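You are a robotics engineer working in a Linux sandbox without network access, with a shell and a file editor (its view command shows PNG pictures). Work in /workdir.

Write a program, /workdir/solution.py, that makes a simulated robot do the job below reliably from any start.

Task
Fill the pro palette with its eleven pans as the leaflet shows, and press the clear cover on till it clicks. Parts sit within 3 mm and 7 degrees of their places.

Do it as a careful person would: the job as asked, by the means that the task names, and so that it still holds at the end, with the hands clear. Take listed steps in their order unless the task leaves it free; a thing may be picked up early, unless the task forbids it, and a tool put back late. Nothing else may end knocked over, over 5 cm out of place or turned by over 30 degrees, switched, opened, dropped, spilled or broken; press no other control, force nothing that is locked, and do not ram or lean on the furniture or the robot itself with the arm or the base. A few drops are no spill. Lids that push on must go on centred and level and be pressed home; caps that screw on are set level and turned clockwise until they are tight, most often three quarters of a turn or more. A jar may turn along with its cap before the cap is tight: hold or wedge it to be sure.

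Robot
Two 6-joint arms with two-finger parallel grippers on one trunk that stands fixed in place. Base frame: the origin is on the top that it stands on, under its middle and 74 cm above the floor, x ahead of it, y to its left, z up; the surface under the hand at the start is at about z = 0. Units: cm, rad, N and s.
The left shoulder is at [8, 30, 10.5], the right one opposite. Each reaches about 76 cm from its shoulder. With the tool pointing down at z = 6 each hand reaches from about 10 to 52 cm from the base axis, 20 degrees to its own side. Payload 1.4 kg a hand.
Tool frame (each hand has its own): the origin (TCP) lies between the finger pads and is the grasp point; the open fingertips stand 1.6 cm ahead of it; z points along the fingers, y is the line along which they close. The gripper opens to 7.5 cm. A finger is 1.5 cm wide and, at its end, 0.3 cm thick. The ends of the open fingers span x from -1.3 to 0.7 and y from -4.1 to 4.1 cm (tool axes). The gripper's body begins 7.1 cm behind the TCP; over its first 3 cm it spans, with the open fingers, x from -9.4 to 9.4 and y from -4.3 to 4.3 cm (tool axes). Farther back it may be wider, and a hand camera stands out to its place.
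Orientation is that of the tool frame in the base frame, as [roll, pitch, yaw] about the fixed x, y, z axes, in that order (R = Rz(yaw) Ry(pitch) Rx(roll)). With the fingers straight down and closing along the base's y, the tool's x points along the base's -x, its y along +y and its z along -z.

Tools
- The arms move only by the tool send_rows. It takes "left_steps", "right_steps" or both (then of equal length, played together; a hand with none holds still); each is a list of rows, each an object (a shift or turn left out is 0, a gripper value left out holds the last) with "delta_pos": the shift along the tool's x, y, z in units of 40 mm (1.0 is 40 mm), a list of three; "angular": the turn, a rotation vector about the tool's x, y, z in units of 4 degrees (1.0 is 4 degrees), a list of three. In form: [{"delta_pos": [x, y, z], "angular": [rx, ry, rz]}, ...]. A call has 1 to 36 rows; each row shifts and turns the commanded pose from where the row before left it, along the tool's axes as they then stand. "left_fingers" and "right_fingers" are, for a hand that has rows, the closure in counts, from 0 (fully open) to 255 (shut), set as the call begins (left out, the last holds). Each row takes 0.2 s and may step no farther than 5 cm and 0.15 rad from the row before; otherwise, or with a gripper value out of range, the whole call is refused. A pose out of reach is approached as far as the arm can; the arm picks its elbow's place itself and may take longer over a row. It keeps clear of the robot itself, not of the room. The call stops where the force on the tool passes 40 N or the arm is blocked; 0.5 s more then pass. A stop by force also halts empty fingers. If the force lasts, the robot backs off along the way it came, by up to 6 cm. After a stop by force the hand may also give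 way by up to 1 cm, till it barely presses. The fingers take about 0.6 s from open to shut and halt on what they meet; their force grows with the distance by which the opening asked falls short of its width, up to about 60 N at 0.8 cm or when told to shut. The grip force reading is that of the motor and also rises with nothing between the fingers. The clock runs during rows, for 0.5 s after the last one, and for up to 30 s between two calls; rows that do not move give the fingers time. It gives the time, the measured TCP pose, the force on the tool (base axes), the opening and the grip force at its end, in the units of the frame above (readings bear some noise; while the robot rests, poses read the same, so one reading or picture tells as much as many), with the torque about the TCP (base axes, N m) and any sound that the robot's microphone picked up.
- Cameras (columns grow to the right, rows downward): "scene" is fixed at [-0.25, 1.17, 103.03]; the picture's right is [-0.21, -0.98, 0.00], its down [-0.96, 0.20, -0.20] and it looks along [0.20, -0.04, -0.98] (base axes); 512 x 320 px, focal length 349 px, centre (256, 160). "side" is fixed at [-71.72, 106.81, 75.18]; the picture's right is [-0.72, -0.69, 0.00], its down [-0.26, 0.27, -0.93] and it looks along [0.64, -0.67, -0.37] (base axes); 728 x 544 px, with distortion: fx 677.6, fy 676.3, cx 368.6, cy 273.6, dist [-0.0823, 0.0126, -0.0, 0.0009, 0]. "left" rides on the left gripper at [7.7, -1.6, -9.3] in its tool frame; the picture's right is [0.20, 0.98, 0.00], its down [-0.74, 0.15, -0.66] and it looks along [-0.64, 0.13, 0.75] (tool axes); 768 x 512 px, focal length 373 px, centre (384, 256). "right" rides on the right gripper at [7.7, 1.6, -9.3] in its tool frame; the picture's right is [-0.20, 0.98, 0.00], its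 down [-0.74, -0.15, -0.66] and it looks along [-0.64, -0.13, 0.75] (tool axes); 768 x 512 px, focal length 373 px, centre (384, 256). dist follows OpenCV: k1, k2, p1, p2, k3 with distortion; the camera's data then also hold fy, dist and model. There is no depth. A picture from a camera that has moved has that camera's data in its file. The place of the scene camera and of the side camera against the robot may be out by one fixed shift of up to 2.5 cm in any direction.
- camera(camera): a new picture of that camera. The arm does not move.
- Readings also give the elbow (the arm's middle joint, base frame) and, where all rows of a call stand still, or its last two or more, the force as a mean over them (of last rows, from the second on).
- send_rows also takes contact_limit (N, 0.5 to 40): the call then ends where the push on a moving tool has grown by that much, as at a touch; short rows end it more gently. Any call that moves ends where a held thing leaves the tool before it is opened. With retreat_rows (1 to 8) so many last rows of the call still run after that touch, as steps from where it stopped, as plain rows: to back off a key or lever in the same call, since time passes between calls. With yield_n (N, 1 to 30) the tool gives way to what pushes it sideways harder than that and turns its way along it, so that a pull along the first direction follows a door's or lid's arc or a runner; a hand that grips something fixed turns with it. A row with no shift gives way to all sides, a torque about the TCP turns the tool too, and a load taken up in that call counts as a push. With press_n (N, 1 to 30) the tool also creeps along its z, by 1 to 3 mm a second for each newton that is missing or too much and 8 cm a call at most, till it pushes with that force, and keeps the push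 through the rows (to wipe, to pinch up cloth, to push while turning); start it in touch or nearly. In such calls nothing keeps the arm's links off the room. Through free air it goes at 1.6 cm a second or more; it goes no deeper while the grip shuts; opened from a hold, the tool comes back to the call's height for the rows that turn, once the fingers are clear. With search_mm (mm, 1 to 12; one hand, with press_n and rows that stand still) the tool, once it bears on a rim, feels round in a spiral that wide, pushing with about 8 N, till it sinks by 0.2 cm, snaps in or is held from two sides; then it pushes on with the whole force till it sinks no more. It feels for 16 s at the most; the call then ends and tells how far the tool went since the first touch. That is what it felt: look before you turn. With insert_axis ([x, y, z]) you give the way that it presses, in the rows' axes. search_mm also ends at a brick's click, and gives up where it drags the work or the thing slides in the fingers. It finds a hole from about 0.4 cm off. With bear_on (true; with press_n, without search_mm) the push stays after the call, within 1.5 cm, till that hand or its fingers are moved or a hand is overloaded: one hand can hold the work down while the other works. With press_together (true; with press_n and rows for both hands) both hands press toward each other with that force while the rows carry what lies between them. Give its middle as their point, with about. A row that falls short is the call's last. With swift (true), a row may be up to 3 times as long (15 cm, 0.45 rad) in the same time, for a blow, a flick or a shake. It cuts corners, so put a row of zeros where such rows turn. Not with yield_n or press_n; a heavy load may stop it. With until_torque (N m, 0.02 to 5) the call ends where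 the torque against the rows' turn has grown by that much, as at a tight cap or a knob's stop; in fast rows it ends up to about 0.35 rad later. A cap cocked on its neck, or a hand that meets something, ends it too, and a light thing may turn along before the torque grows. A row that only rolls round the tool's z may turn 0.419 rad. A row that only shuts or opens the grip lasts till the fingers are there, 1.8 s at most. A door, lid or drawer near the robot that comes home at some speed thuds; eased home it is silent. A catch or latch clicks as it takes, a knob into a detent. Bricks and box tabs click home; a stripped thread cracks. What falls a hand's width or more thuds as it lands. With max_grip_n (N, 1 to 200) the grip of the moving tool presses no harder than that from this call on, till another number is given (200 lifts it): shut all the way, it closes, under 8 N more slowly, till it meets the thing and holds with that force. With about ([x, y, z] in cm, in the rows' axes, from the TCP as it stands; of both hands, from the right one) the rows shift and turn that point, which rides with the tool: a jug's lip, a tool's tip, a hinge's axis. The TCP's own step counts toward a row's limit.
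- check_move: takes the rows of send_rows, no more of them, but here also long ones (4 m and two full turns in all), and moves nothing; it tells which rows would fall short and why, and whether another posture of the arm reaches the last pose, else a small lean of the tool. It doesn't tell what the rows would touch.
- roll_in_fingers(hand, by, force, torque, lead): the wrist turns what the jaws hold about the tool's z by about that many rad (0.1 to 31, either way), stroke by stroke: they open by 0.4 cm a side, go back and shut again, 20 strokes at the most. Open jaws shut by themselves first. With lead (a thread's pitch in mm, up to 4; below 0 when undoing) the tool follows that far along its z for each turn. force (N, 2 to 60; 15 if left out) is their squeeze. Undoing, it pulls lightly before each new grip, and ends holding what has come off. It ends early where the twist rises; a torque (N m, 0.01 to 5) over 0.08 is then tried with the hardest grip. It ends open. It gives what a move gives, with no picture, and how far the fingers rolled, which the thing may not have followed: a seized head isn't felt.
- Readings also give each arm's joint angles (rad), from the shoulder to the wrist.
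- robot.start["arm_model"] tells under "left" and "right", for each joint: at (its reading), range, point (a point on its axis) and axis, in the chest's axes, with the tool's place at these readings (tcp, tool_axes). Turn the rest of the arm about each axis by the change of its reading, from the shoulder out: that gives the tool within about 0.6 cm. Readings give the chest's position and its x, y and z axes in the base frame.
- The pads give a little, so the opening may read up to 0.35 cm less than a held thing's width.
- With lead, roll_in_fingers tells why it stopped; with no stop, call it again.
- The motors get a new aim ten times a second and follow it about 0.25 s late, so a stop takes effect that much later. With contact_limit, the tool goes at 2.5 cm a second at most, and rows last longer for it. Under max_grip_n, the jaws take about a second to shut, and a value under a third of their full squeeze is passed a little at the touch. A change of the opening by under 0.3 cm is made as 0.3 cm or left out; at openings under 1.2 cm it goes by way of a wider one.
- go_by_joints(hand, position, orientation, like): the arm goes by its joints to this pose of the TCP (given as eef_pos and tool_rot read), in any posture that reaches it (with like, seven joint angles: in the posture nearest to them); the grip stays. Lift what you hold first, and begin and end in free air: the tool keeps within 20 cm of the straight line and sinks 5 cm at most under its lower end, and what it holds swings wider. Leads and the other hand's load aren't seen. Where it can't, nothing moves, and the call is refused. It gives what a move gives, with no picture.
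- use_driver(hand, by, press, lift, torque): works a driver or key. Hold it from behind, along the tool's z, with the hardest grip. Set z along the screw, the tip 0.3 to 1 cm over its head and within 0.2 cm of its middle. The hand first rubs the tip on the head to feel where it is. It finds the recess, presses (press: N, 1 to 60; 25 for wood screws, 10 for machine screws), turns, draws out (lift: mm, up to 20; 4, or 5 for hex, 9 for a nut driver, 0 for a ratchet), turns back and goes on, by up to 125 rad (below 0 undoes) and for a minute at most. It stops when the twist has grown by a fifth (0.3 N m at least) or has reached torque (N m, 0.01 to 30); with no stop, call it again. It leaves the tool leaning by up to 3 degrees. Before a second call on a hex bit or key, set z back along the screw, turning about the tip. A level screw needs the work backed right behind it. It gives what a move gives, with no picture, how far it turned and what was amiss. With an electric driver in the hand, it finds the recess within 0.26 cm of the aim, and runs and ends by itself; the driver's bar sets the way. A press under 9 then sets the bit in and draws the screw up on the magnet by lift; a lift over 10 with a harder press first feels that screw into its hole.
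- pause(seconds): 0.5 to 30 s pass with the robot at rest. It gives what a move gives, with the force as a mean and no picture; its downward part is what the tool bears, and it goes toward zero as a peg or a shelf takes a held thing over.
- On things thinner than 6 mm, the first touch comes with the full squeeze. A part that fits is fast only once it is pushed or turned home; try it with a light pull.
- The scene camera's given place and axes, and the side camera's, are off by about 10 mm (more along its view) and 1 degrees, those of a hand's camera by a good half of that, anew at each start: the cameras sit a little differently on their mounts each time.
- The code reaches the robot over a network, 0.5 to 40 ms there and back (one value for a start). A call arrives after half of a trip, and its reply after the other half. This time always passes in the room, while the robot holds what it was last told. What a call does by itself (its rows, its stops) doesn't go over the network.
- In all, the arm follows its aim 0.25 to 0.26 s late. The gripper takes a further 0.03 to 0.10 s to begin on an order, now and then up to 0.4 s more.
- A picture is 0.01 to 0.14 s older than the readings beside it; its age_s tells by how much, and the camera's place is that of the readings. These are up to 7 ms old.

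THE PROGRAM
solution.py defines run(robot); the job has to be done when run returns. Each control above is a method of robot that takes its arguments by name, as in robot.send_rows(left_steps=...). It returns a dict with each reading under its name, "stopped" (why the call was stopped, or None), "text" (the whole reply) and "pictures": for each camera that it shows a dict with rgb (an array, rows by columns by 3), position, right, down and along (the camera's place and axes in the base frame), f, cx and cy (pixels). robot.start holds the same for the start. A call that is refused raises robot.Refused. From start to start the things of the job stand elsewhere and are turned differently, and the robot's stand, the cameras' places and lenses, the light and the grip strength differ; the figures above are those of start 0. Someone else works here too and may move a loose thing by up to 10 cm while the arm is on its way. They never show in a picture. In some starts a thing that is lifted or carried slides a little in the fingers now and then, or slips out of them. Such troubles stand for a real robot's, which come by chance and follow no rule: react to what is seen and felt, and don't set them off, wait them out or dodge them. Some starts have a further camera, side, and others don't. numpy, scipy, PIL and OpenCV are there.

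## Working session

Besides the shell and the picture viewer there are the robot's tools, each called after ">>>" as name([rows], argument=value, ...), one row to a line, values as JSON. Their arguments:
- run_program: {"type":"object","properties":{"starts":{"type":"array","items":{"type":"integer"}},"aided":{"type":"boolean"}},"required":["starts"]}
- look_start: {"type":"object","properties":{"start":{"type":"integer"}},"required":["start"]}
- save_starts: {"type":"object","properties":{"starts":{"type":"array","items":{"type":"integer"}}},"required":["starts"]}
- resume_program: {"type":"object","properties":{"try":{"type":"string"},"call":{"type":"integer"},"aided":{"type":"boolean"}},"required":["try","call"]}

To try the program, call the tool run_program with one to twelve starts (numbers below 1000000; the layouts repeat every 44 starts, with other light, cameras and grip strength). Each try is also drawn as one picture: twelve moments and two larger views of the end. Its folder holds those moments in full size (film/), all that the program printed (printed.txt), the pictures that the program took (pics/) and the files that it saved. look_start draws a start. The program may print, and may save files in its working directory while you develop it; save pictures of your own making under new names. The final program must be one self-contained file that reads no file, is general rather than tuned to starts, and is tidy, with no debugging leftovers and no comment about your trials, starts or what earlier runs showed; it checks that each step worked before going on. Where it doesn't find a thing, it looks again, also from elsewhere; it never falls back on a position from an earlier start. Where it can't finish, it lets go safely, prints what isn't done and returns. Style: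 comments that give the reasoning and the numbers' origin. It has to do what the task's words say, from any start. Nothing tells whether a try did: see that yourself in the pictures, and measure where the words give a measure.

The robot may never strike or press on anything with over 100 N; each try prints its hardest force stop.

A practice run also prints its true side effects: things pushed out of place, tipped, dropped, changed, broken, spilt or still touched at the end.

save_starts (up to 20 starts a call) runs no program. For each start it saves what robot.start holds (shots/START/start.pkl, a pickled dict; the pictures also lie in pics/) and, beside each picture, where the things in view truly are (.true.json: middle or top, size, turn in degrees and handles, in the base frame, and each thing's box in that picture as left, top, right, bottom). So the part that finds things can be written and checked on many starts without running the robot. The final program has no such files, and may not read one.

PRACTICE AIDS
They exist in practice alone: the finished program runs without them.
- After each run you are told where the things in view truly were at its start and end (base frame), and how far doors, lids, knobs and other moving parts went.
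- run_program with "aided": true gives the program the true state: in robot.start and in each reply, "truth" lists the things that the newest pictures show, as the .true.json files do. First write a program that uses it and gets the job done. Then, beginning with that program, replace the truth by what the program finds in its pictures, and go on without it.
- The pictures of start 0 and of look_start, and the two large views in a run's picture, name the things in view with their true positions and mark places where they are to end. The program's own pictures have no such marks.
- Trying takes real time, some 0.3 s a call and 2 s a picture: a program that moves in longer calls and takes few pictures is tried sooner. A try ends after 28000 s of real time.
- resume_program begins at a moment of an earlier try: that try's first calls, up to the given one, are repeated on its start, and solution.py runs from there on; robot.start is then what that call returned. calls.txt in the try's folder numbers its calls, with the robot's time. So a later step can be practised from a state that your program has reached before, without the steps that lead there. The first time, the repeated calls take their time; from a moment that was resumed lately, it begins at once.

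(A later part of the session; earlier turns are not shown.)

>>> run_program(starts=[158,162,164], aided=true)

```text
start 158: the program ran to its end; ended at 3343 s after 1252 calls; force stops 0; side effects: none; picture: runs/029_start158/film.png
truly, at the start (base frame, cm): face powder pan middle [10.3, 11.2, 1.1], turned -114.0 degrees; contour pan middle [33.4, 2.0, 1.5], turned -120.0 degrees; highlighter pan middle [32.5, -6.8, 1.5], turned 89.0 degrees; red lip pan middle [41.6, 18.7, 1.1], turned -180.0 degrees; pink lip pan middle [34.9, -13.4, 1.5], turned 100.0 degrees; orange lip pan middle [20.7, 23.3, 1.2], turned 121.0 degrees; teal shadow pan middle [37.1, 8.4, 1.5], turned -151.0 degrees; purple shadow pan middle [14.0, 22.1, 1.5], turned -56.0 degrees; green shadow pan middle [23.7, 29.8, 0.7], turned 77.0 degrees; blue shadow pan middle [28.5, 8.6, 1.5], turned 24.0 degrees; yellow shadow pan middle [36.1, 30.9, 0.7], turned -178.0 degrees; palette cover middle [29.5, -31.8, 2.5], turned 54.0 degrees; palette leaflet middle [53.6, -6.4, 13.3], turned -90.0 degrees; beige work board middle [26.6, -5.5, 0.7], turned -90.0 degrees; pro palette middle [21.6, -5.5, 1.8], turned -90.0 degrees
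truly, at the end (base frame, cm): face powder pan middle [24.6, 0.7, 2.9], turned -85.0 degrees; contour pan middle [16.4, 29.3, 0.7], turned 179.0 degrees; highlighter pan middle [25.7, -11.9, 2.9], turned 90.0 degrees; red lip pan middle [21.6, -4.5, 2.9], turned 180.0 degrees; pink lip pan middle [21.6, -8.8, 2.9], turned 90.0 degrees; orange lip pan middle [21.6, -13.1, 2.9], turned 0.0 degrees; teal shadow pan middle [17.5, 2.1, 2.9], turned -152.0 degrees; purple shadow pan middle [17.4, -1.7, 2.9], turned -115.0 degrees; green shadow pan middle [17.4, -5.5, 2.9], turned 17.0 degrees; blue shadow pan middle [17.4, -9.3, 2.9], turned -6.0 degrees; yellow shadow pan middle [17.4, -13.2, 2.9], turned 173.0 degrees; palette cover middle [29.5, -31.8, 2.5], turned 53.0 degrees; beige work board middle [26.6, -5.5, 0.7], turned -90.0 degrees; pro palette middle [21.6, -5.5, 1.8], turned -90.0 degrees; palette leaflet middle [53.6, -6.4, 13.3], turned -90.0 degrees
[55] stood contour pan [28.9 17.   2.2]
[88] Setback: the contour pan wasn't found
[120] Setback: the contour pan wasn't found
[154] Setback: the contour pan wasn't found
[1252] Not in place: contour pan, cover
[1252] cpu 194 pictures 452

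start 162: the program ran to its end; ended at 2039 s after 867 calls; force stops 0; side effects: none; picture: runs/029_start162/film.png
truly, at the start (base frame, cm): face powder pan middle [36.4, 1.5, 1.5], turned -90.0 degrees; contour pan middle [20.7, 3.8, 1.5], turned 173.0 degrees; highlighter pan middle [36.4, -16.7, 1.5], turned -90.0 degrees; red lip pan middle [6.6, 6.4, 0.7], turned 155.0 degrees; pink lip pan middle [37.2, -6.3, 1.5], turned -118.0 degrees; orange lip pan middle [30.9, 21.9, 0.7], turned -10.0 degrees; teal shadow pan middle [16.1, 17.7, 0.7], turned -138.0 degrees; purple shadow pan middle [28.3, 9.3, 1.5], turned -95.0 degrees; green shadow pan middle [35.6, 11.6, 1.5], turned 174.0 degrees; blue shadow pan middle [48.3, 14.5, 0.7], turned 103.0 degrees; yellow shadow pan middle [9.9, 18.0, 0.7], turned 47.0 degrees; palette cover middle [28.0, -38.6, 2.5], turned 37.0 degrees; palette leaflet middle [53.8, -15.1, 13.3], turned -89.0 degrees; beige work board middle [26.6, -15.5, 0.7], turned -90.0 degrees; pro palette middle [21.6, -15.5, 1.8], turned -90.0 degrees
truly, at the end (base frame, cm): face powder pan middle [24.6, -9.3, 2.9], turned -150.0 degrees; contour pan middle [5.5, -17.4, 0.7], turned 160.0 degrees; highlighter pan middle [25.7, -21.9, 2.9], turned -90.0 degrees; red lip pan middle [21.6, -14.5, 2.9], turned -180.0 degrees; pink lip pan middle [21.6, -18.8, 2.9], turned -179.0 degrees; orange lip pan middle [21.6, -23.1, 2.9], turned -90.0 degrees; teal shadow pan middle [17.4, -8.0, 2.9], turned 177.0 degrees; purple shadow pan middle [17.4, -11.7, 2.9], turned -170.0 degrees; green shadow pan middle [17.4, -15.5, 2.9], turned 132.0 degrees; blue shadow pan middle [17.4, -19.3, 2.9], turned 58.0 degrees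; yellow shadow pan middle [17.4, -23.1, 2.9], turned -59.0 degrees; palette cover middle [28.0, -38.6, 2.5], turned 37.0 degrees; beige work board middle [26.6, -15.5, 0.7], turned -90.0 degrees; pro palette middle [21.6, -15.5, 1.8], turned -90.0 degrees; palette leaflet middle [53.8, -15.1, 13.3], turned -89.0 degrees
[61] stood contour pan [ 14.2 -51.3   1.4]
[103] Setback: the contour pan wasn't found
[140] Setback: the contour pan wasn't found
[172] Setback: the contour pan wasn't found
[867] Not in place: contour pan, cover
[867] cpu 186 pictures 284

start 164: the program ran to its end; ended at 3250 s after 1192 calls; force stops 0; side effects: none; picture: runs/029_start164/film.png
truly, at the start (base frame, cm): face powder pan middle [30.3, 19.6, 1.5], turned -81.0 degrees; contour pan middle [43.6, -10.1, 1.5], turned 173.0 degrees; highlighter pan middle [40.4, -2.7, 1.5], turned -134.0 degrees; red lip pan middle [40.9, 24.1, 1.5], turned -179.0 degrees; pink lip pan middle [35.9, -8.2, 1.5], turned 180.0 degrees; orange lip pan middle [25.3, 31.9, 0.7], turned 95.0 degrees; teal shadow pan middle [1.7, 11.0, 0.7], turned -177.0 degrees; purple shadow pan middle [17.8, 21.7, 1.5], turned 126.0 degrees; green shadow pan middle [31.0, 26.3, 1.5], turned -165.0 degrees; blue shadow pan middle [44.0, 12.3, 1.5], turned -26.0 degrees; yellow shadow pan middle [34.0, 37.2, 0.7], turned 126.0 degrees; palette cover middle [34.9, -26.6, 2.5], turned -154.0 degrees; beige work board middle [31.6, -0.5, 0.7], turned -90.0 degrees; pro palette middle [26.6, -0.5, 1.8], turned -90.0 degrees; palette leaflet middle [59.6, 1.2, 13.3], turned -94.0 degrees
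truly, at the end (base frame, cm): face powder pan middle [29.6, 5.8, 2.9], turned -96.0 degrees; contour pan middle [30.7, -0.7, 2.9], turned 90.0 degrees; highlighter pan middle [30.7, -6.9, 2.9], turned -90.0 degrees; red lip pan middle [26.6, 0.5, 2.9], turned -180.0 degrees; pink lip pan middle [26.6, -3.8, 2.9], turned 0.0 degrees; orange lip pan middle [26.6, -8.1, 2.9], turned -90.0 degrees; teal shadow pan middle [22.4, 7.1, 2.9], turned 139.0 degrees; purple shadow pan middle [22.5, 3.3, 2.9], turned 82.0 degrees; green shadow pan middle [11.7, 6.0, 0.7], turned 112.0 degrees; blue shadow pan middle [22.5, -4.3, 2.9], turned -24.0 degrees; yellow shadow pan middle [22.4, -8.1, 2.9], turned 142.0 degrees; palette cover middle [34.9, -26.6, 2.5], turned -154.0 degrees; pro palette middle [26.6, -0.5, 1.8], turned -90.0 degrees; beige work board middle [31.6, -0.5, 0.7], turned -90.0 degrees; palette leaflet middle [59.6, 1.2, 13.3], turned -94.0 degrees
[153] stood pink lip pan [11.5 -7.9  1.4]
[265] stood green shadow pan [11.5  4.1  1.4]
[299] Setback: the green shadow pan wasn't found
[331] Setback: the green shadow pan wasn't found
[1192] Not in place: green shadow pan, cover
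[1192] cpu 170 pictures 447
```

```bash
cd /workdir/runs; for s in 158 162 164; do echo == $s; grep -n "stood\|stand failed\|^\[[0-9]*\] truth" 029_start$s/dbg.txt | grep "stood\|failed\|cont\|pink\|gree\|yell" | cut -c1-230; done; sed -n '/grip contour/,+16p' 029_start162/dbg.txt | head -24 | cut -c1-200;  sed -n '/stood pink/,+40p' 029_start164/dbg.txt | cut -c1-200
```

```text
== 158
32:[55] !! stood contour pan [28.9 17.   2.2]
153:[313] truth {'name': 'contour pan', 'centre': [30.6, 29.9, 9.9], 'size': [5.2, 2.8, 1.4], 'yaw': 0.0, 'tilt': 49, 'foot_top_z': [7.5, 12.3]}
197:[384] !! stood pink lip pan [ 33.4 -17.4   2.2]
224:[443] truth {'name': 'pink lip pan', 'centre': [21.6, -8.8, 2.9], 'size': [2.8, 2.8, 1.4], 'yaw': 90.0, 'tilt': 0, 'foot_top_z': [2.2, 3.6]}
260:[515] !! stood green shadow pan [25.9 15.6  2.2]
282:[554] truth {'name': 'green shadow pan', 'centre': [17.4, -5.6, 2.9], 'size': [2.8, 2.8, 1.4], 'yaw': 17.0, 'tilt': 0, 'foot_top_z': [2.2, 3.6]}
327:[632] !! stood yellow shadow pan [31.9 29.1  1.4]
348:[668] truth {'name': 'yellow shadow pan', 'centre': [17.4, -13.2, 2.9], 'size': [2.8, 2.8, 1.4], 'yaw': 173.0, 'tilt': 0, 'foot_top_z': [2.2, 3.6]}
493:[971] truth {'name': 'contour pan', 'centre': [16.4, 29.3, 0.7], 'size': [5.2, 2.8, 1.4], 'yaw': 179.0, 'tilt': 180, 'foot_top_z': [0.0, 1.4]}
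626:[1247] truth {'name': 'contour pan', 'centre': [16.4, 29.3, 0.7], 'size': [5.2, 2.8, 1.4], 'yaw': 179.0, 'tilt': 180, 'foot_top_z': [0.0, 1.4]}
== 162
33:[61] !! stood contour pan [ 14.2 -51.3   1.4]
162:[345] truth {'name': 'contour pan', 'centre': [16.0, -51.5, 2.6], 'size': [5.2, 2.8, 1.4], 'yaw': 0.0, 'tilt': 90, 'foot_top_z': [0.0, 5.2]}
202:[423] !! stood pink lip pan [ 15.5 -51.4   1.4]
246:[492] truth {'name': 'pink lip pan', 'centre': [21.6, -18.8, 2.9], 'size': [2.8, 2.8, 1.4], 'yaw': -179.0, 'tilt': 0, 'foot_top_z': [2.2, 3.6]}
266:[523] !! stood green shadow pan [20.   7.1  2.2]
299:[578] truth {'name': 'green shadow pan', 'centre': [17.4, -15.5, 2.9], 'size': [2.8, 2.8, 1.4], 'yaw': 132.0, 'tilt': 0, 'foot_top_z': [2.2, 3.6]}
362:[717] !! stood yellow shadow pan [ 35.  -21.1   2.2]
384:[761] truth {'name': 'yellow shadow pan', 'centre': [17.4, -23.1, 2.9], 'size': [2.8, 2.8, 1.4], 'yaw': -59.0, 'tilt': 0, 'foot_top_z': [2.2, 3.6]}
472:[844] truth {'name': 'contour pan', 'centre': [5.5, -17.4, 0.7], 'size': [5.2, 2.8, 1.4], 'yaw': 160.0, 'tilt': 0, 'foot_top_z': [0.0, 1.4]}
525:[863] truth {'name': 'contour pan', 'centre': [5.5, -17.4, 0.7], 'size': [5.2, 2.8, 1.4], 'yaw': 160.0, 'tilt': 0, 'foot_top_z': [0.0, 1.4]}
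== 164
39:[67] truth {'name': 'contour pan', 'centre': [30.7, -0.7, 2.9], 'size': [5.2, 2.8, 1.4], 'yaw': 90.0, 'tilt': 0, 'foot_top_z': [2.2, 3.6]}
89:[153] !! stood pink lip pan [11.5 -7.9  1.4]
115:[203] truth {'name': 'pink lip pan', 'centre': [26.6, -3.8, 2.9], 'size': [2.8, 2.8, 1.4], 'yaw': 0.0, 'tilt': 0, 'foot_top_z': [2.2, 3.6]}
149:[265] !! stood green shadow pan [11.5  4.1  1.4]
270:[529] truth {'name': 'green shadow pan', 'centre': [11.7, 6.0, 0.7], 'size': [2.8, 2.8, 1.4], 'yaw': 112.0, 'tilt': 180, 'foot_top_z': [0.0, 1.4]}
302:[581] !! stood yellow shadow pan [32.4 32.5  1.4]
327:[627] truth {'name': 'yellow shadow pan', 'centre': [22.4, -8.1, 2.9], 'size': [2.8, 2.8, 1.4], 'yaw': 142.0, 'tilt': 0, 'foot_top_z': [2.2, 3.6]}
485:[913] truth {'name': 'green shadow pan', 'centre': [11.7, 6.0, 0.7], 'size': [2.8, 2.8, 1.4], 'yaw': 112.0, 'tilt': 180, 'foot_top_z': [0.0, 1.4]}
630:[1185] truth {'name': 'green shadow pan', 'centre': [11.7, 6.0, 0.7], 'size': [2.8, 2.8, 1.4], 'yaw': 112.0, 'tilt': 180, 'foot_top_z': [0.0, 1.4]}
[47] grip contour pan at [21.   4.   2.3] tilt 0 right pitch 43 gap 4.4 cost 4.6 relay cpu 17
[47] grip contour pan at [21.   4.   2.3] tilt 0 right pitch 43 gap 4.4 cost 4.6 relay cpu 17
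[49] look 18 r [17.9  4.7  6.4] pal 0.86/283 s3.2 corr 0.28 0.8 
[52] look 19 r [20.2  4.2  3. ] pal 0.76/181 s2.8 corr 0.09 0.2 
[52]       pre contour pan expect 0.68 seen 0.64 match 0.97 d [0.05 0.02 0.01] x 0.11 y 0.02 tilt 0.3
[53]       shut gap 2.70
[55] look 20 r [17.7  4.4  7.2] pal 0.89/311 s1.7 corr 0.06 0.1 held d 0.12 0.4 depth 0.68 aside 21.29 up 2.81 tilt 0.6 turn 82.8
[61] !! stood contour pan [ 14.2 -51.3   1.4]
[63] look 21 r [ 24.3 -48.6  15. ]  - 
[65] look 22 r [ 11.1 -49.2  12.9]  - 
[65] grip contour pan at [ 16.1 -52.    1.5] tilt 37 right pitch 0 gap 5.7 cost 2.0 direct cpu 19
[67] look 23 r [ 19.8 -49.9   7.2]  - 
[69] look 24 r [ 24.3 -48.3  15.1]  - 
[71] look 25 r [ 11.1 -49.2  12.8]  - 
[71] grip contour pan at [ 16.2 -52.1   1.4] tilt 36 right pitch 8 gap 3.3 cost 2.2 direct cpu 20
[73] look 26 r [ 19.8 -49.6   7.5]  - 
[75] look 27 r [ 24.4 -48.4  14.8]  - 
[797] grip contour pan at [ 13.5 -51.    1.6] tilt 0 right pitch -8 gap 6.8 cost 0.2 direct cpu 107
[799] look 252 r [ 13.4 -51.3   6.7]  - 
[801] look 253 r [ 20.  -44.3  15.2]  - 
[803] look 254 r [ 11.1 -49.5  13.1]  - 
[805] look 255 r [ 16.1 -47.3  12.9]  - 
[807] look 256 r [ 25.2 -35.2  13. ]  - 
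[809] look 257 r [ 11.  -49.3  14.9]  - 
[153] !! stood pink lip pan [11.5 -7.9  1.4]
[155] look 44 r [22.7 -1.4 13.2] pal 0.95/375 s1.3 corr 0.06 0.2 
[157] look 45 r [ 20.1 -16.   12.9] pal 0.99/185 s2.9 corr 0.06 0.1 
[159] look 46 r [ 16.1 -12.4   9. ] pal 0.95/320 s2.3 corr 0.13 0.4 
[161] look 47 r [ 11.2 -10.7  13. ] pal 0.94/351 s3.2 corr 0.05 0.1 
[161] grip pink lip pan at [12.  -8.2  1.7] tilt 89 right pitch -50 gap 4.4 cost 6.2 relay cpu 18
[163] look 48 r [  5.6 -10.8   6.5] pal 0.73/303 s4.9 corr 0.22 0.5 
[163] grip pink lip pan at [12.  -8.2  1.6] tilt 89 right pitch -64 gap 4.4 cost 10.2 relay cpu 20
[165] look 49 r [ 7.3 -9.5  6.9] pal 0.75/293 s6.4 corr 0.13 0.2 
[168] look 50 r [11.5 -8.5  2.4] pal 0.82/195 s2.4 corr 0.04 0.1 
[168]       pre pink lip pan expect 0.62 seen 0.67 match 1.00 d [ 0.05  0.06 -0.02] x -0.08 y 0.15 tilt 1.0
[169]       shut gap 2.72
[172] look 51 r [ 42.9 -35.8   8.2]  - held d 0.03 0.6 depth 0.70 aside 35.95 up 4.25 tilt 20.4 turn 0.7
[176] grip pink lip pan at [ 43.1 -35.    1.4] tilt 0 right pitch 0 gap 4.4 cost 0.0 direct cpu 22
[178] look 52 r [ 43.  -34.8   6.4]  - 
[182] look 53 r [ 43.5 -35.7   1.9]  - 
[182]       pre pink lip pan expect 0.51 seen 0.44 match 1.00 d [0.06 0.05 0.08] x 0.07 y 0.04 tilt 0.9
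[185] look 54 r [ 43.5 -35.7   1.8]  - 
[185]       pre pink lip pan expect 0.53 seen 0.53 match 1.00 d [ 0.03 -0.05  0.01] x 0.10 y -0.01 tilt 0.8
[186]       shut gap 2.70
[189] look 55 r [26.4 -3.4  7.5] pal 0.88/313 s1.4 corr 0.05 0.2 held d 0.27 0.8 depth 0.69 aside 0.50 up 3.19 tilt 0.8 turn 0.3
[191] look 56 r [26.8 -3.9  5.5] pal 0.89/313 s2.9 corr 0.10 0.1 held d 0.05 0.8 depth 0.73 aside 0.30 up 1.23 tilt 0.3 turn 0.2
[199]       trim 7 miss mm [-0.5 -0.6] height 0.23
[200]       entered pink lip pan aside 0.05 up -0.03 stretch 1.000
[203] look 57 r [26.6 -3.7  7. ] pal 0.82/361 s0.9 corr 0.02 0.1 
[203]    home pink lip pan True 0.05 0.02 0.4 0.2
[203] truth {'name': 'pink lip pan', 'centre': [26.6, -3.8, 2.9], 'size': [2.8, 2.8, 1.4], 'yaw': 0.0, 'tilt': 0, 'foot_top_z': [2.2, 3.6]}
[203] grip red lip pan at [40.6 24.3  1.4] tilt 0 left pitch 0 gap 4.4 cost 0.0 direct cpu 23
[206] look 58 l [40.7 24.2  6.6]  - 
[209] look 59 l [40.7 24.2  2.4]  - 
[209]       pre red lip pan expect 0.68 seen 0.82 match 1.00 d [ 0.08 -0.03 -0.14] x 0.02 y -0.07 tilt 1.0
[210]       shut gap 2.70
[213] look 60 l [11.6  1.4  7.2] pal 0.90/384 s1.4 corr 0.10 0.2 held d 0.24 1.1 depth 1.02 aside 14.92 up 2.93 tilt 1.1 turn 0.2
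[217] grip red lip pan at [11.6  1.   1.4] tilt 0 left pitch 0 gap 4.4 cost 0.0 direct cpu 24
[219] look 61 l [11.6  1.2  6.7] pal 0.89/346 s2.2 corr 0.10 0.2 
[222] look 62 l [11.6  1.   2.3] pal 0.92/185 s3.9 corr 0.13 0.2 
[222]       pre red lip pan expect 0.67 seen 0.78 match 1.00 d [ 0.08 -0.   -0.11] x 0.11 y 0.03 tilt 0.9
[223]       shut gap 2.72
[226] look 63 l [11.6  1.   7.3] pal 0.90/377 s1.9 corr 0.06 0.2 held d 0.07 2.2 depth 0.86 aside 14.95 up 2.89 tilt 1.9 turn 0.2
[230] grip red lip pan at [11.6  1.1  1.4] tilt 0 left pitch 0 gap 4.4 cost 0.0 direct cpu 25
[232] look 64 l [11.4  1.   6.7] pal 0.89/352 s1.3 corr 0.05 0.1 
```

```bash
cd /workdir/src && wc -l *.py && cat a_geom.py b_things.py
```

```text
   187 a_geom.py
   109 b_things.py
   182 c_vision.py
   288 d_arm.py
   301 e_find.py
   194 f_plan.py
   144 g_scene.py
   608 h_job.py
  2013 total
"""Fills the pro palette with its eleven pans as its leaflet shows, and presses the clear cover on.

A well is only 0.4 mm wider than its pan on each side, while the arms' readings are some
millimetres and degrees out. So everything is measured with the hand cameras:

1. Each camera finds its own seat on the hand from the fingers' outline.
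2. The palette is looked for and then serves as the gauge for both arms: each sight of it
   corrects a model of the joints' errors.
3. The leaflet (an obstacle), the pans (by colour and shape) and the cover are found.
4. Each pan is looked at again from close by, gripped, measured in the fingers, lined up over its
   well and dipped in. A pan that the gripping arm can't seat is laid down for the other arm.
5. Once a look over the palette shows all pans home, the cover is set on and pressed till it clicks.

Each step is checked; one that didn't work out is tried again in another way.
Units are cm, rad and N. A pose is a 4 x 4 matrix.
"""
import functools
import itertools

import cv2
import numpy as np
from scipy.sparse.csgraph import dijkstra
from scipy.spatial.transform import Rotation

DEG = np.pi / 180
UP = np.array([0, 0, 1.0])


# ---------------------------------------------------------------- poses

def rx(a):
    c, s = np.cos(a), np.sin(a)
    return np.array([[1, 0, 0], [0, c, -s], [0, s, c]])


def ry(a):
    c, s = np.cos(a), np.sin(a)
    return np.array([[c, 0, s], [0, 1, 0], [-s, 0, c]])


def rz(a):
    c, s = np.cos(a), np.sin(a)
    return np.array([[c, -s, 0], [s, c, 0], [0, 0, 1]])


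def frame(R=np.eye(3), p=(0, 0, 0)):
    T = np.eye(4)
    T[:3, :3], T[:3, 3] = R, p
    return T


def shift(x=0, y=0, z=0):
    return frame(p=(x, y, z))


def inv(T):
    return frame(T[:3, :3].T, -T[:3, :3].T @ T[:3, 3])


def apply(T, points):
    return np.asarray(points) @ T[:3, :3].T + T[:3, 3]


def to_pose(d):
    """The pose of a shift (cm) and a rotation vector (rad)."""
    return frame(cv2.Rodrigues(np.array(d[3:], float))[0], d[:3])


def to_vector(T):
    return np.r_[T[:3, 3], Rotation.from_matrix(T[:3, :3]).as_rotvec()]


def yaw_of(T):
    return np.arctan2(T[1, 0], T[0, 0])


def tilt_of(T):
    return np.arccos(np.clip(T[2, 2], -1, 1))


def wrap(a, period=2 * np.pi):
    return (a + period / 2) % period - period / 2


def unit(v):
    v = np.asarray(v, float)
    return v / np.maximum(np.linalg.norm(v, axis=-1, keepdims=True), 1e-9)


def grid(*axes):
    return np.stack(np.meshgrid(*axes), -1).reshape(-1, len(axes))


def span(half, step):
    return np.arange(-round(half / step), round(half / step) + 1) * step


def level(T):
    return frame(rz(yaw_of(T)), T[:3, 3])


def pointing_down(yaw, pitch=0.0):
    """Tool axes with the fingers down; the hand faces `yaw`, and `pitch` swings the tips that way."""
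    return rz(yaw) @ ry(-pitch) @ np.diag([-1.0, 1, -1])


# ---------------------------------------------------------------- arm geometry
# Lengths and joint ranges are those of robot.start["arm_model"]; the arms mirror each other.

SIDE = {"left": 1.0, "right": -1.0}
UPPER_ARM, FOREARM, WRIST, HAND = 26.4, (24.5, 6.0), 7.4, (16.63, 4.4)
Q_LOW = np.array([-2.583, -1.536, 0.035, -1.536, 0.035, -2.059])
Q_HIGH = np.array([3.019, 2.059, 3.054, 1.536, 3.107, 2.059])
TOOL_IN_FLANGE = np.array([[0, 0, 1.0], [0, 1, 0], [-1, 0, 0]])


def shoulder(hand):
    return np.array([6, 30 * SIDE[hand], 10.49])


def around(hand, swing, radius, z, roll=0.0, pitch=0.0):
    """A tool pose given round the arm's own axis."""
    x, y, _ = shoulder(hand)
    return frame(pointing_down(swing + roll, pitch), (x + radius * np.cos(swing), y + radius * np.sin(swing), z))


def radius_of(hand, T):
    return np.linalg.norm(T[:2, 3] - shoulder(hand)[:2])


def chain(hand, q):
    """The tool's pose, and a point on and the direction of each joint's axis."""
    s = SIDE[hand]
    R1 = rz(-s * q[0])
    p2 = shoulder(hand) + R1 @ [2, 0, 0]
    R2 = R1 @ ry(q[1])
    p3 = p2 + R2 @ [0, 0, UPPER_ARM]
    R3 = R2 @ ry(q[2] - np.pi / 2)
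    p4 = p3 + R3 @ [FOREARM[0], 0, FOREARM[1]]
    R4 = R3 @ ry(q[3])
    p5 = p4 + R4 @ [WRIST, 0, 0]
    R5 = R4 @ rz(s * (q[4] - np.pi / 2))
    R6 = R5 @ rx(-s * q[5])
    tool = frame(R6 @ TOOL_IN_FLANGE, p5 + R6 @ [HAND[0], 0, -HAND[1]])
    points = np.array([shoulder(hand), p2, p3, p4, p5, p5])
    axes = np.array([[0, 0, -s], R1[:, 1], R1[:, 1], R1[:, 1], s * R4[:, 2], -s * R5[:, 0]])
    return tool, points, axes


def forward(hand, q):
    return chain(hand, q)[0]


def inverse(hand, T):
    """The elbow-up joint angles for a tool pose; beyond the arm's length, those of the stretched arm."""
    s, R = SIDE[hand], T[:3, :3]
    wrist = T[:3, 3] - HAND[0] * R[:, 2] - HAND[1] * R[:, 0] - shoulder(hand)
    swing = np.arctan2(wrist[1], wrist[0])
    M = rz(-swing) @ R @ TOOL_IN_FLANGE.T
    dip = np.arctan2(-M[2, 0], M[0, 0])
    r = np.hypot(wrist[0], wrist[1]) - 2 - WRIST * np.cos(dip)
    z = wrist[2] + WRIST * np.sin(dip)
    fore = np.hypot(*FOREARM)
    cosine = np.clip((r * r + z * z - UPPER_ARM ** 2 - fore ** 2) / (2 * UPPER_ARM * fore), -1, 1)
    bend = np.arccos(cosine)
    q2 = np.arctan2(r, z) - np.arctan2(fore * np.sin(bend), UPPER_ARM + fore * cosine)
    q3 = bend + np.arctan2(FOREARM[1], FOREARM[0])
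    return np.array([-s * swing, q2, q3, dip - q2 - q3 + np.pi / 2,
                     np.pi / 2 + s * np.arcsin(np.clip(M[1, 0], -1, 1)), -s * np.arctan2(-M[1, 2], M[1, 1])])


def gravity_torque(hand, q):
    """Rough joint torques (N m) from the links' weight; only their pattern matters, for the sag."""
    tool, p, axes = chain(hand, q)
    centres = np.array([(p[1] + p[2]) / 2, (p[2] + p[3]) / 2, (p[3] + p[4]) / 2, p[4], apply(tool, [-4, 0, -10])])
    weights = 9.81 * np.array([1.5, 1.0, 0.45, 0.4, 0.8])
    torque = np.zeros(6)
    for j in range(1, 6):
        lever = weights[j - 1:] @ (centres[j - 1:] - p[j]) / 100
        torque[j] = lever[0] * axes[j, 1] - lever[1] * axes[j, 0]
    return torque


def jacobian(hand, q, at):
    """Shift of the point `at` and turn (base axes) for a radian of each joint."""
    _, p, axes = chain(hand, q)
    return np.vstack([np.cross(axes, at - p).T, axes.T])


# ---------------------------------------------------------------- the things
# Sizes (cm) were measured in hand-camera pictures. Each thing's frame has z up and its origin in
# the middle of its top face; the leaflet's lies in the middle of its foot.

TABLE_BACK = -5.0                 # the table ends a little behind the post's foot
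BOARD_TOP = 0.8
BOARD_HALF, BOARD_MIDDLE = (14.0, 28.0), 5.0   # its brackets hold the palette 5 cm off its middle
PALETTE_TOP = 2.8
INSERT_HALF = (6.265, 9.465)      # the palette's raised middle, which holds the wells
CASE_HALF = (6.6, 9.8)            # the palette's outline, and the cover's
CASE_EDGE = 0.95                  # how far under the top that outline shows
PAN_HEIGHT = 1.4
PAN_RIM = 0.155                   # bare metal round the colour
SQUARE_RIM = 0.145                # as it shows on a square pan, unless the fingers shade it
METAL = np.array([0.97, 1, 1.04])  # its tint
WELL_PLAY = 0.04                  # a well is this much wider than its pan on each side
SEAT_DEPTH = 0.6                  # how far a pan sinks into its well, and the cover over the insert
COVER_HEIGHT = 2.0                # without its handle
BAND_WIDTH = 0.32                 # the gold frame on its top
HANDLE_HALF, HANDLE_HEIGHT = (0.8, 2.25), 1.4
GOLD = np.array([178.0, 155, 88])
LEAFLET_HALF, LEAFLET_LENGTH, LEAFLET_LEAN = 21.0, 30.7, 30 * DEG
# The leaflet's eight pictures: from, to (to the left), from, to (up the sheet), darkness.
LEAFLET_PRINT = [(11.3, 20, 3, 11.3, 0.45), (1, 9.4, 3.5, 7.5, 0.3), (-9.2, -0.9, 5.2, 9.7, 0.6),
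                 (-19.7, -10.6, 3.9, 10, 0.65), (11, 19, 17.2, 22, 0.8), (1, 9.3, 16.9, 22, 0.45),
                 (-9.2, -0.9, 16.9, 22, 0.45), (-19.2, -10.9, 16.9, 22, 0.45)]


def circle(radius, z=0.0, count=40):
    """Points on an outline and their outward normals."""
    a = (np.arange(count) + 0.5) * 2 * np.pi / count
    out = np.c_[np.cos(a), np.sin(a), np.zeros(count)]
    return radius * out + [0, 0, z], out


def rectangle(half_x, half_y, z=0.0, count=10, corner=0.3):
    """As circle(), with `count` points a side and none within `corner` of a corner."""
    points, normals = [], []
    for nx, ny in ((1, 0), (0, 1), (-1, 0), (0, -1)):
        along = np.linspace(-1, 1, count)[:, None] * ((half_y if nx else half_x) - corner)
        points.append([nx * half_x, ny * half_y, z] + along * [-ny, nx, 0])
        normals.append(np.tile([nx, ny, 0.0], (count, 1)))
    return np.vstack(points), np.vstack(normals)


class Part:
    """A pan or the cover: a flat block that has a seat on the palette."""

    def __init__(self, name, colour, half, height, seat, is_round=False):
        self.name, self.colour, self.half, self.height = name, np.array(colour, float), half, height
        self.is_round, self.is_cover = is_round, name == "cover"
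        self.seat = shift(*seat, height - SEAT_DEPTH)  # its pose in the palette's frame when it is home
        self.pose = None                               # where it was last seen, in the base frame
        self.doubt = np.inf                            # and how far that may be out
        self.seated = self.handled = False

    def note(self, pose, doubt):
        """Takes a new sighting, turned as nearly like the last one as its symmetry allows."""
        if self.is_round:
            pose = to_pose(np.r_[pose[:3, 3], unit(np.cross(UP, pose[:3, 2])) * tilt_of(pose)])
        elif self.pose is not None:
            pose = max((pose @ frame(rz(turn)) for turn in self.symmetry), key=lambda T: T[:3, 0] @ self.pose[:3, 0])
        self.pose, self.doubt = level(pose) if tilt_of(pose) < 2.5 * DEG else pose, doubt

    def outline(self, grow=0.0, z=0.0):
        if self.is_round:
            return circle(self.half[0] + grow, z)
        return rectangle(self.half[0] + grow, self.half[1] + grow, z)

    def hull(self, grow=0.0):
        if self.is_round:
            ring = circle(self.half[0] + grow, 0, 12)[0]
        else:
            ring = rectangle(self.half[0] + grow, self.half[1] + grow, 0, 4, 0)[0]
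        return np.vstack([ring, ring - [0, 0, self.height]])

    @property
    def symmetry(self):
        """The turns about z after which it looks the same."""
        count = 24 if self.is_round else 4 if self.half[0] == self.half[1] else 2
        return np.arange(count) * 2 * np.pi / count


def make_pans():
    """The pans in the leaflet's order (its steps 2 to 5), each with the well that it shows for it.

    The palette's x runs from the row of small round wells to the big ones. The colours are RGB
    in pictures that are balanced so that the fingers come out grey.
    """
    small, big, oblong = (1.4, 1.4), (2.6, 2.6), (1.4, 2.6)
    table = [("highlighter", (218, 213, 197), oblong, (4.1, -6.4), False),
             ("contour", (82, 56, 47), oblong, (4.1, -0.2), False),
             ("face powder", (174, 147, 117), big, (3.0, 6.3), True),
             ("orange lip", (190, 106, 51), small, (0, -7.6), False),
             ("pink lip", (203, 126, 164), small, (0, -3.3), False),
             ("red lip", (148, 47, 53), small, (0, 1.0), False),
             ("green shadow", (89, 119, 47), small, (-4.2, 0), True),
             ("purple shadow", (97, 60, 144), small, (-4.2, 3.8), True),
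             ("teal shadow", (43, 133, 134), small, (-4.2, 7.6), True),
             ("yellow shadow", (200, 173, 49), small, (-4.2, -7.6), True),
             ("blue shadow", (49, 69, 148), small, (-4.2, -3.8), True)]
    return [Part(name + " pan", colour, half, PAN_HEIGHT, well, is_round) for name, colour, half, well, is_round in table]


def on_leaflet(left, up):
    """Points of the leaning sheet in the leaflet's frame."""
    return np.c_[up * np.sin(LEAFLET_LEAN), left, up * np.cos(LEAFLET_LEAN)]
```

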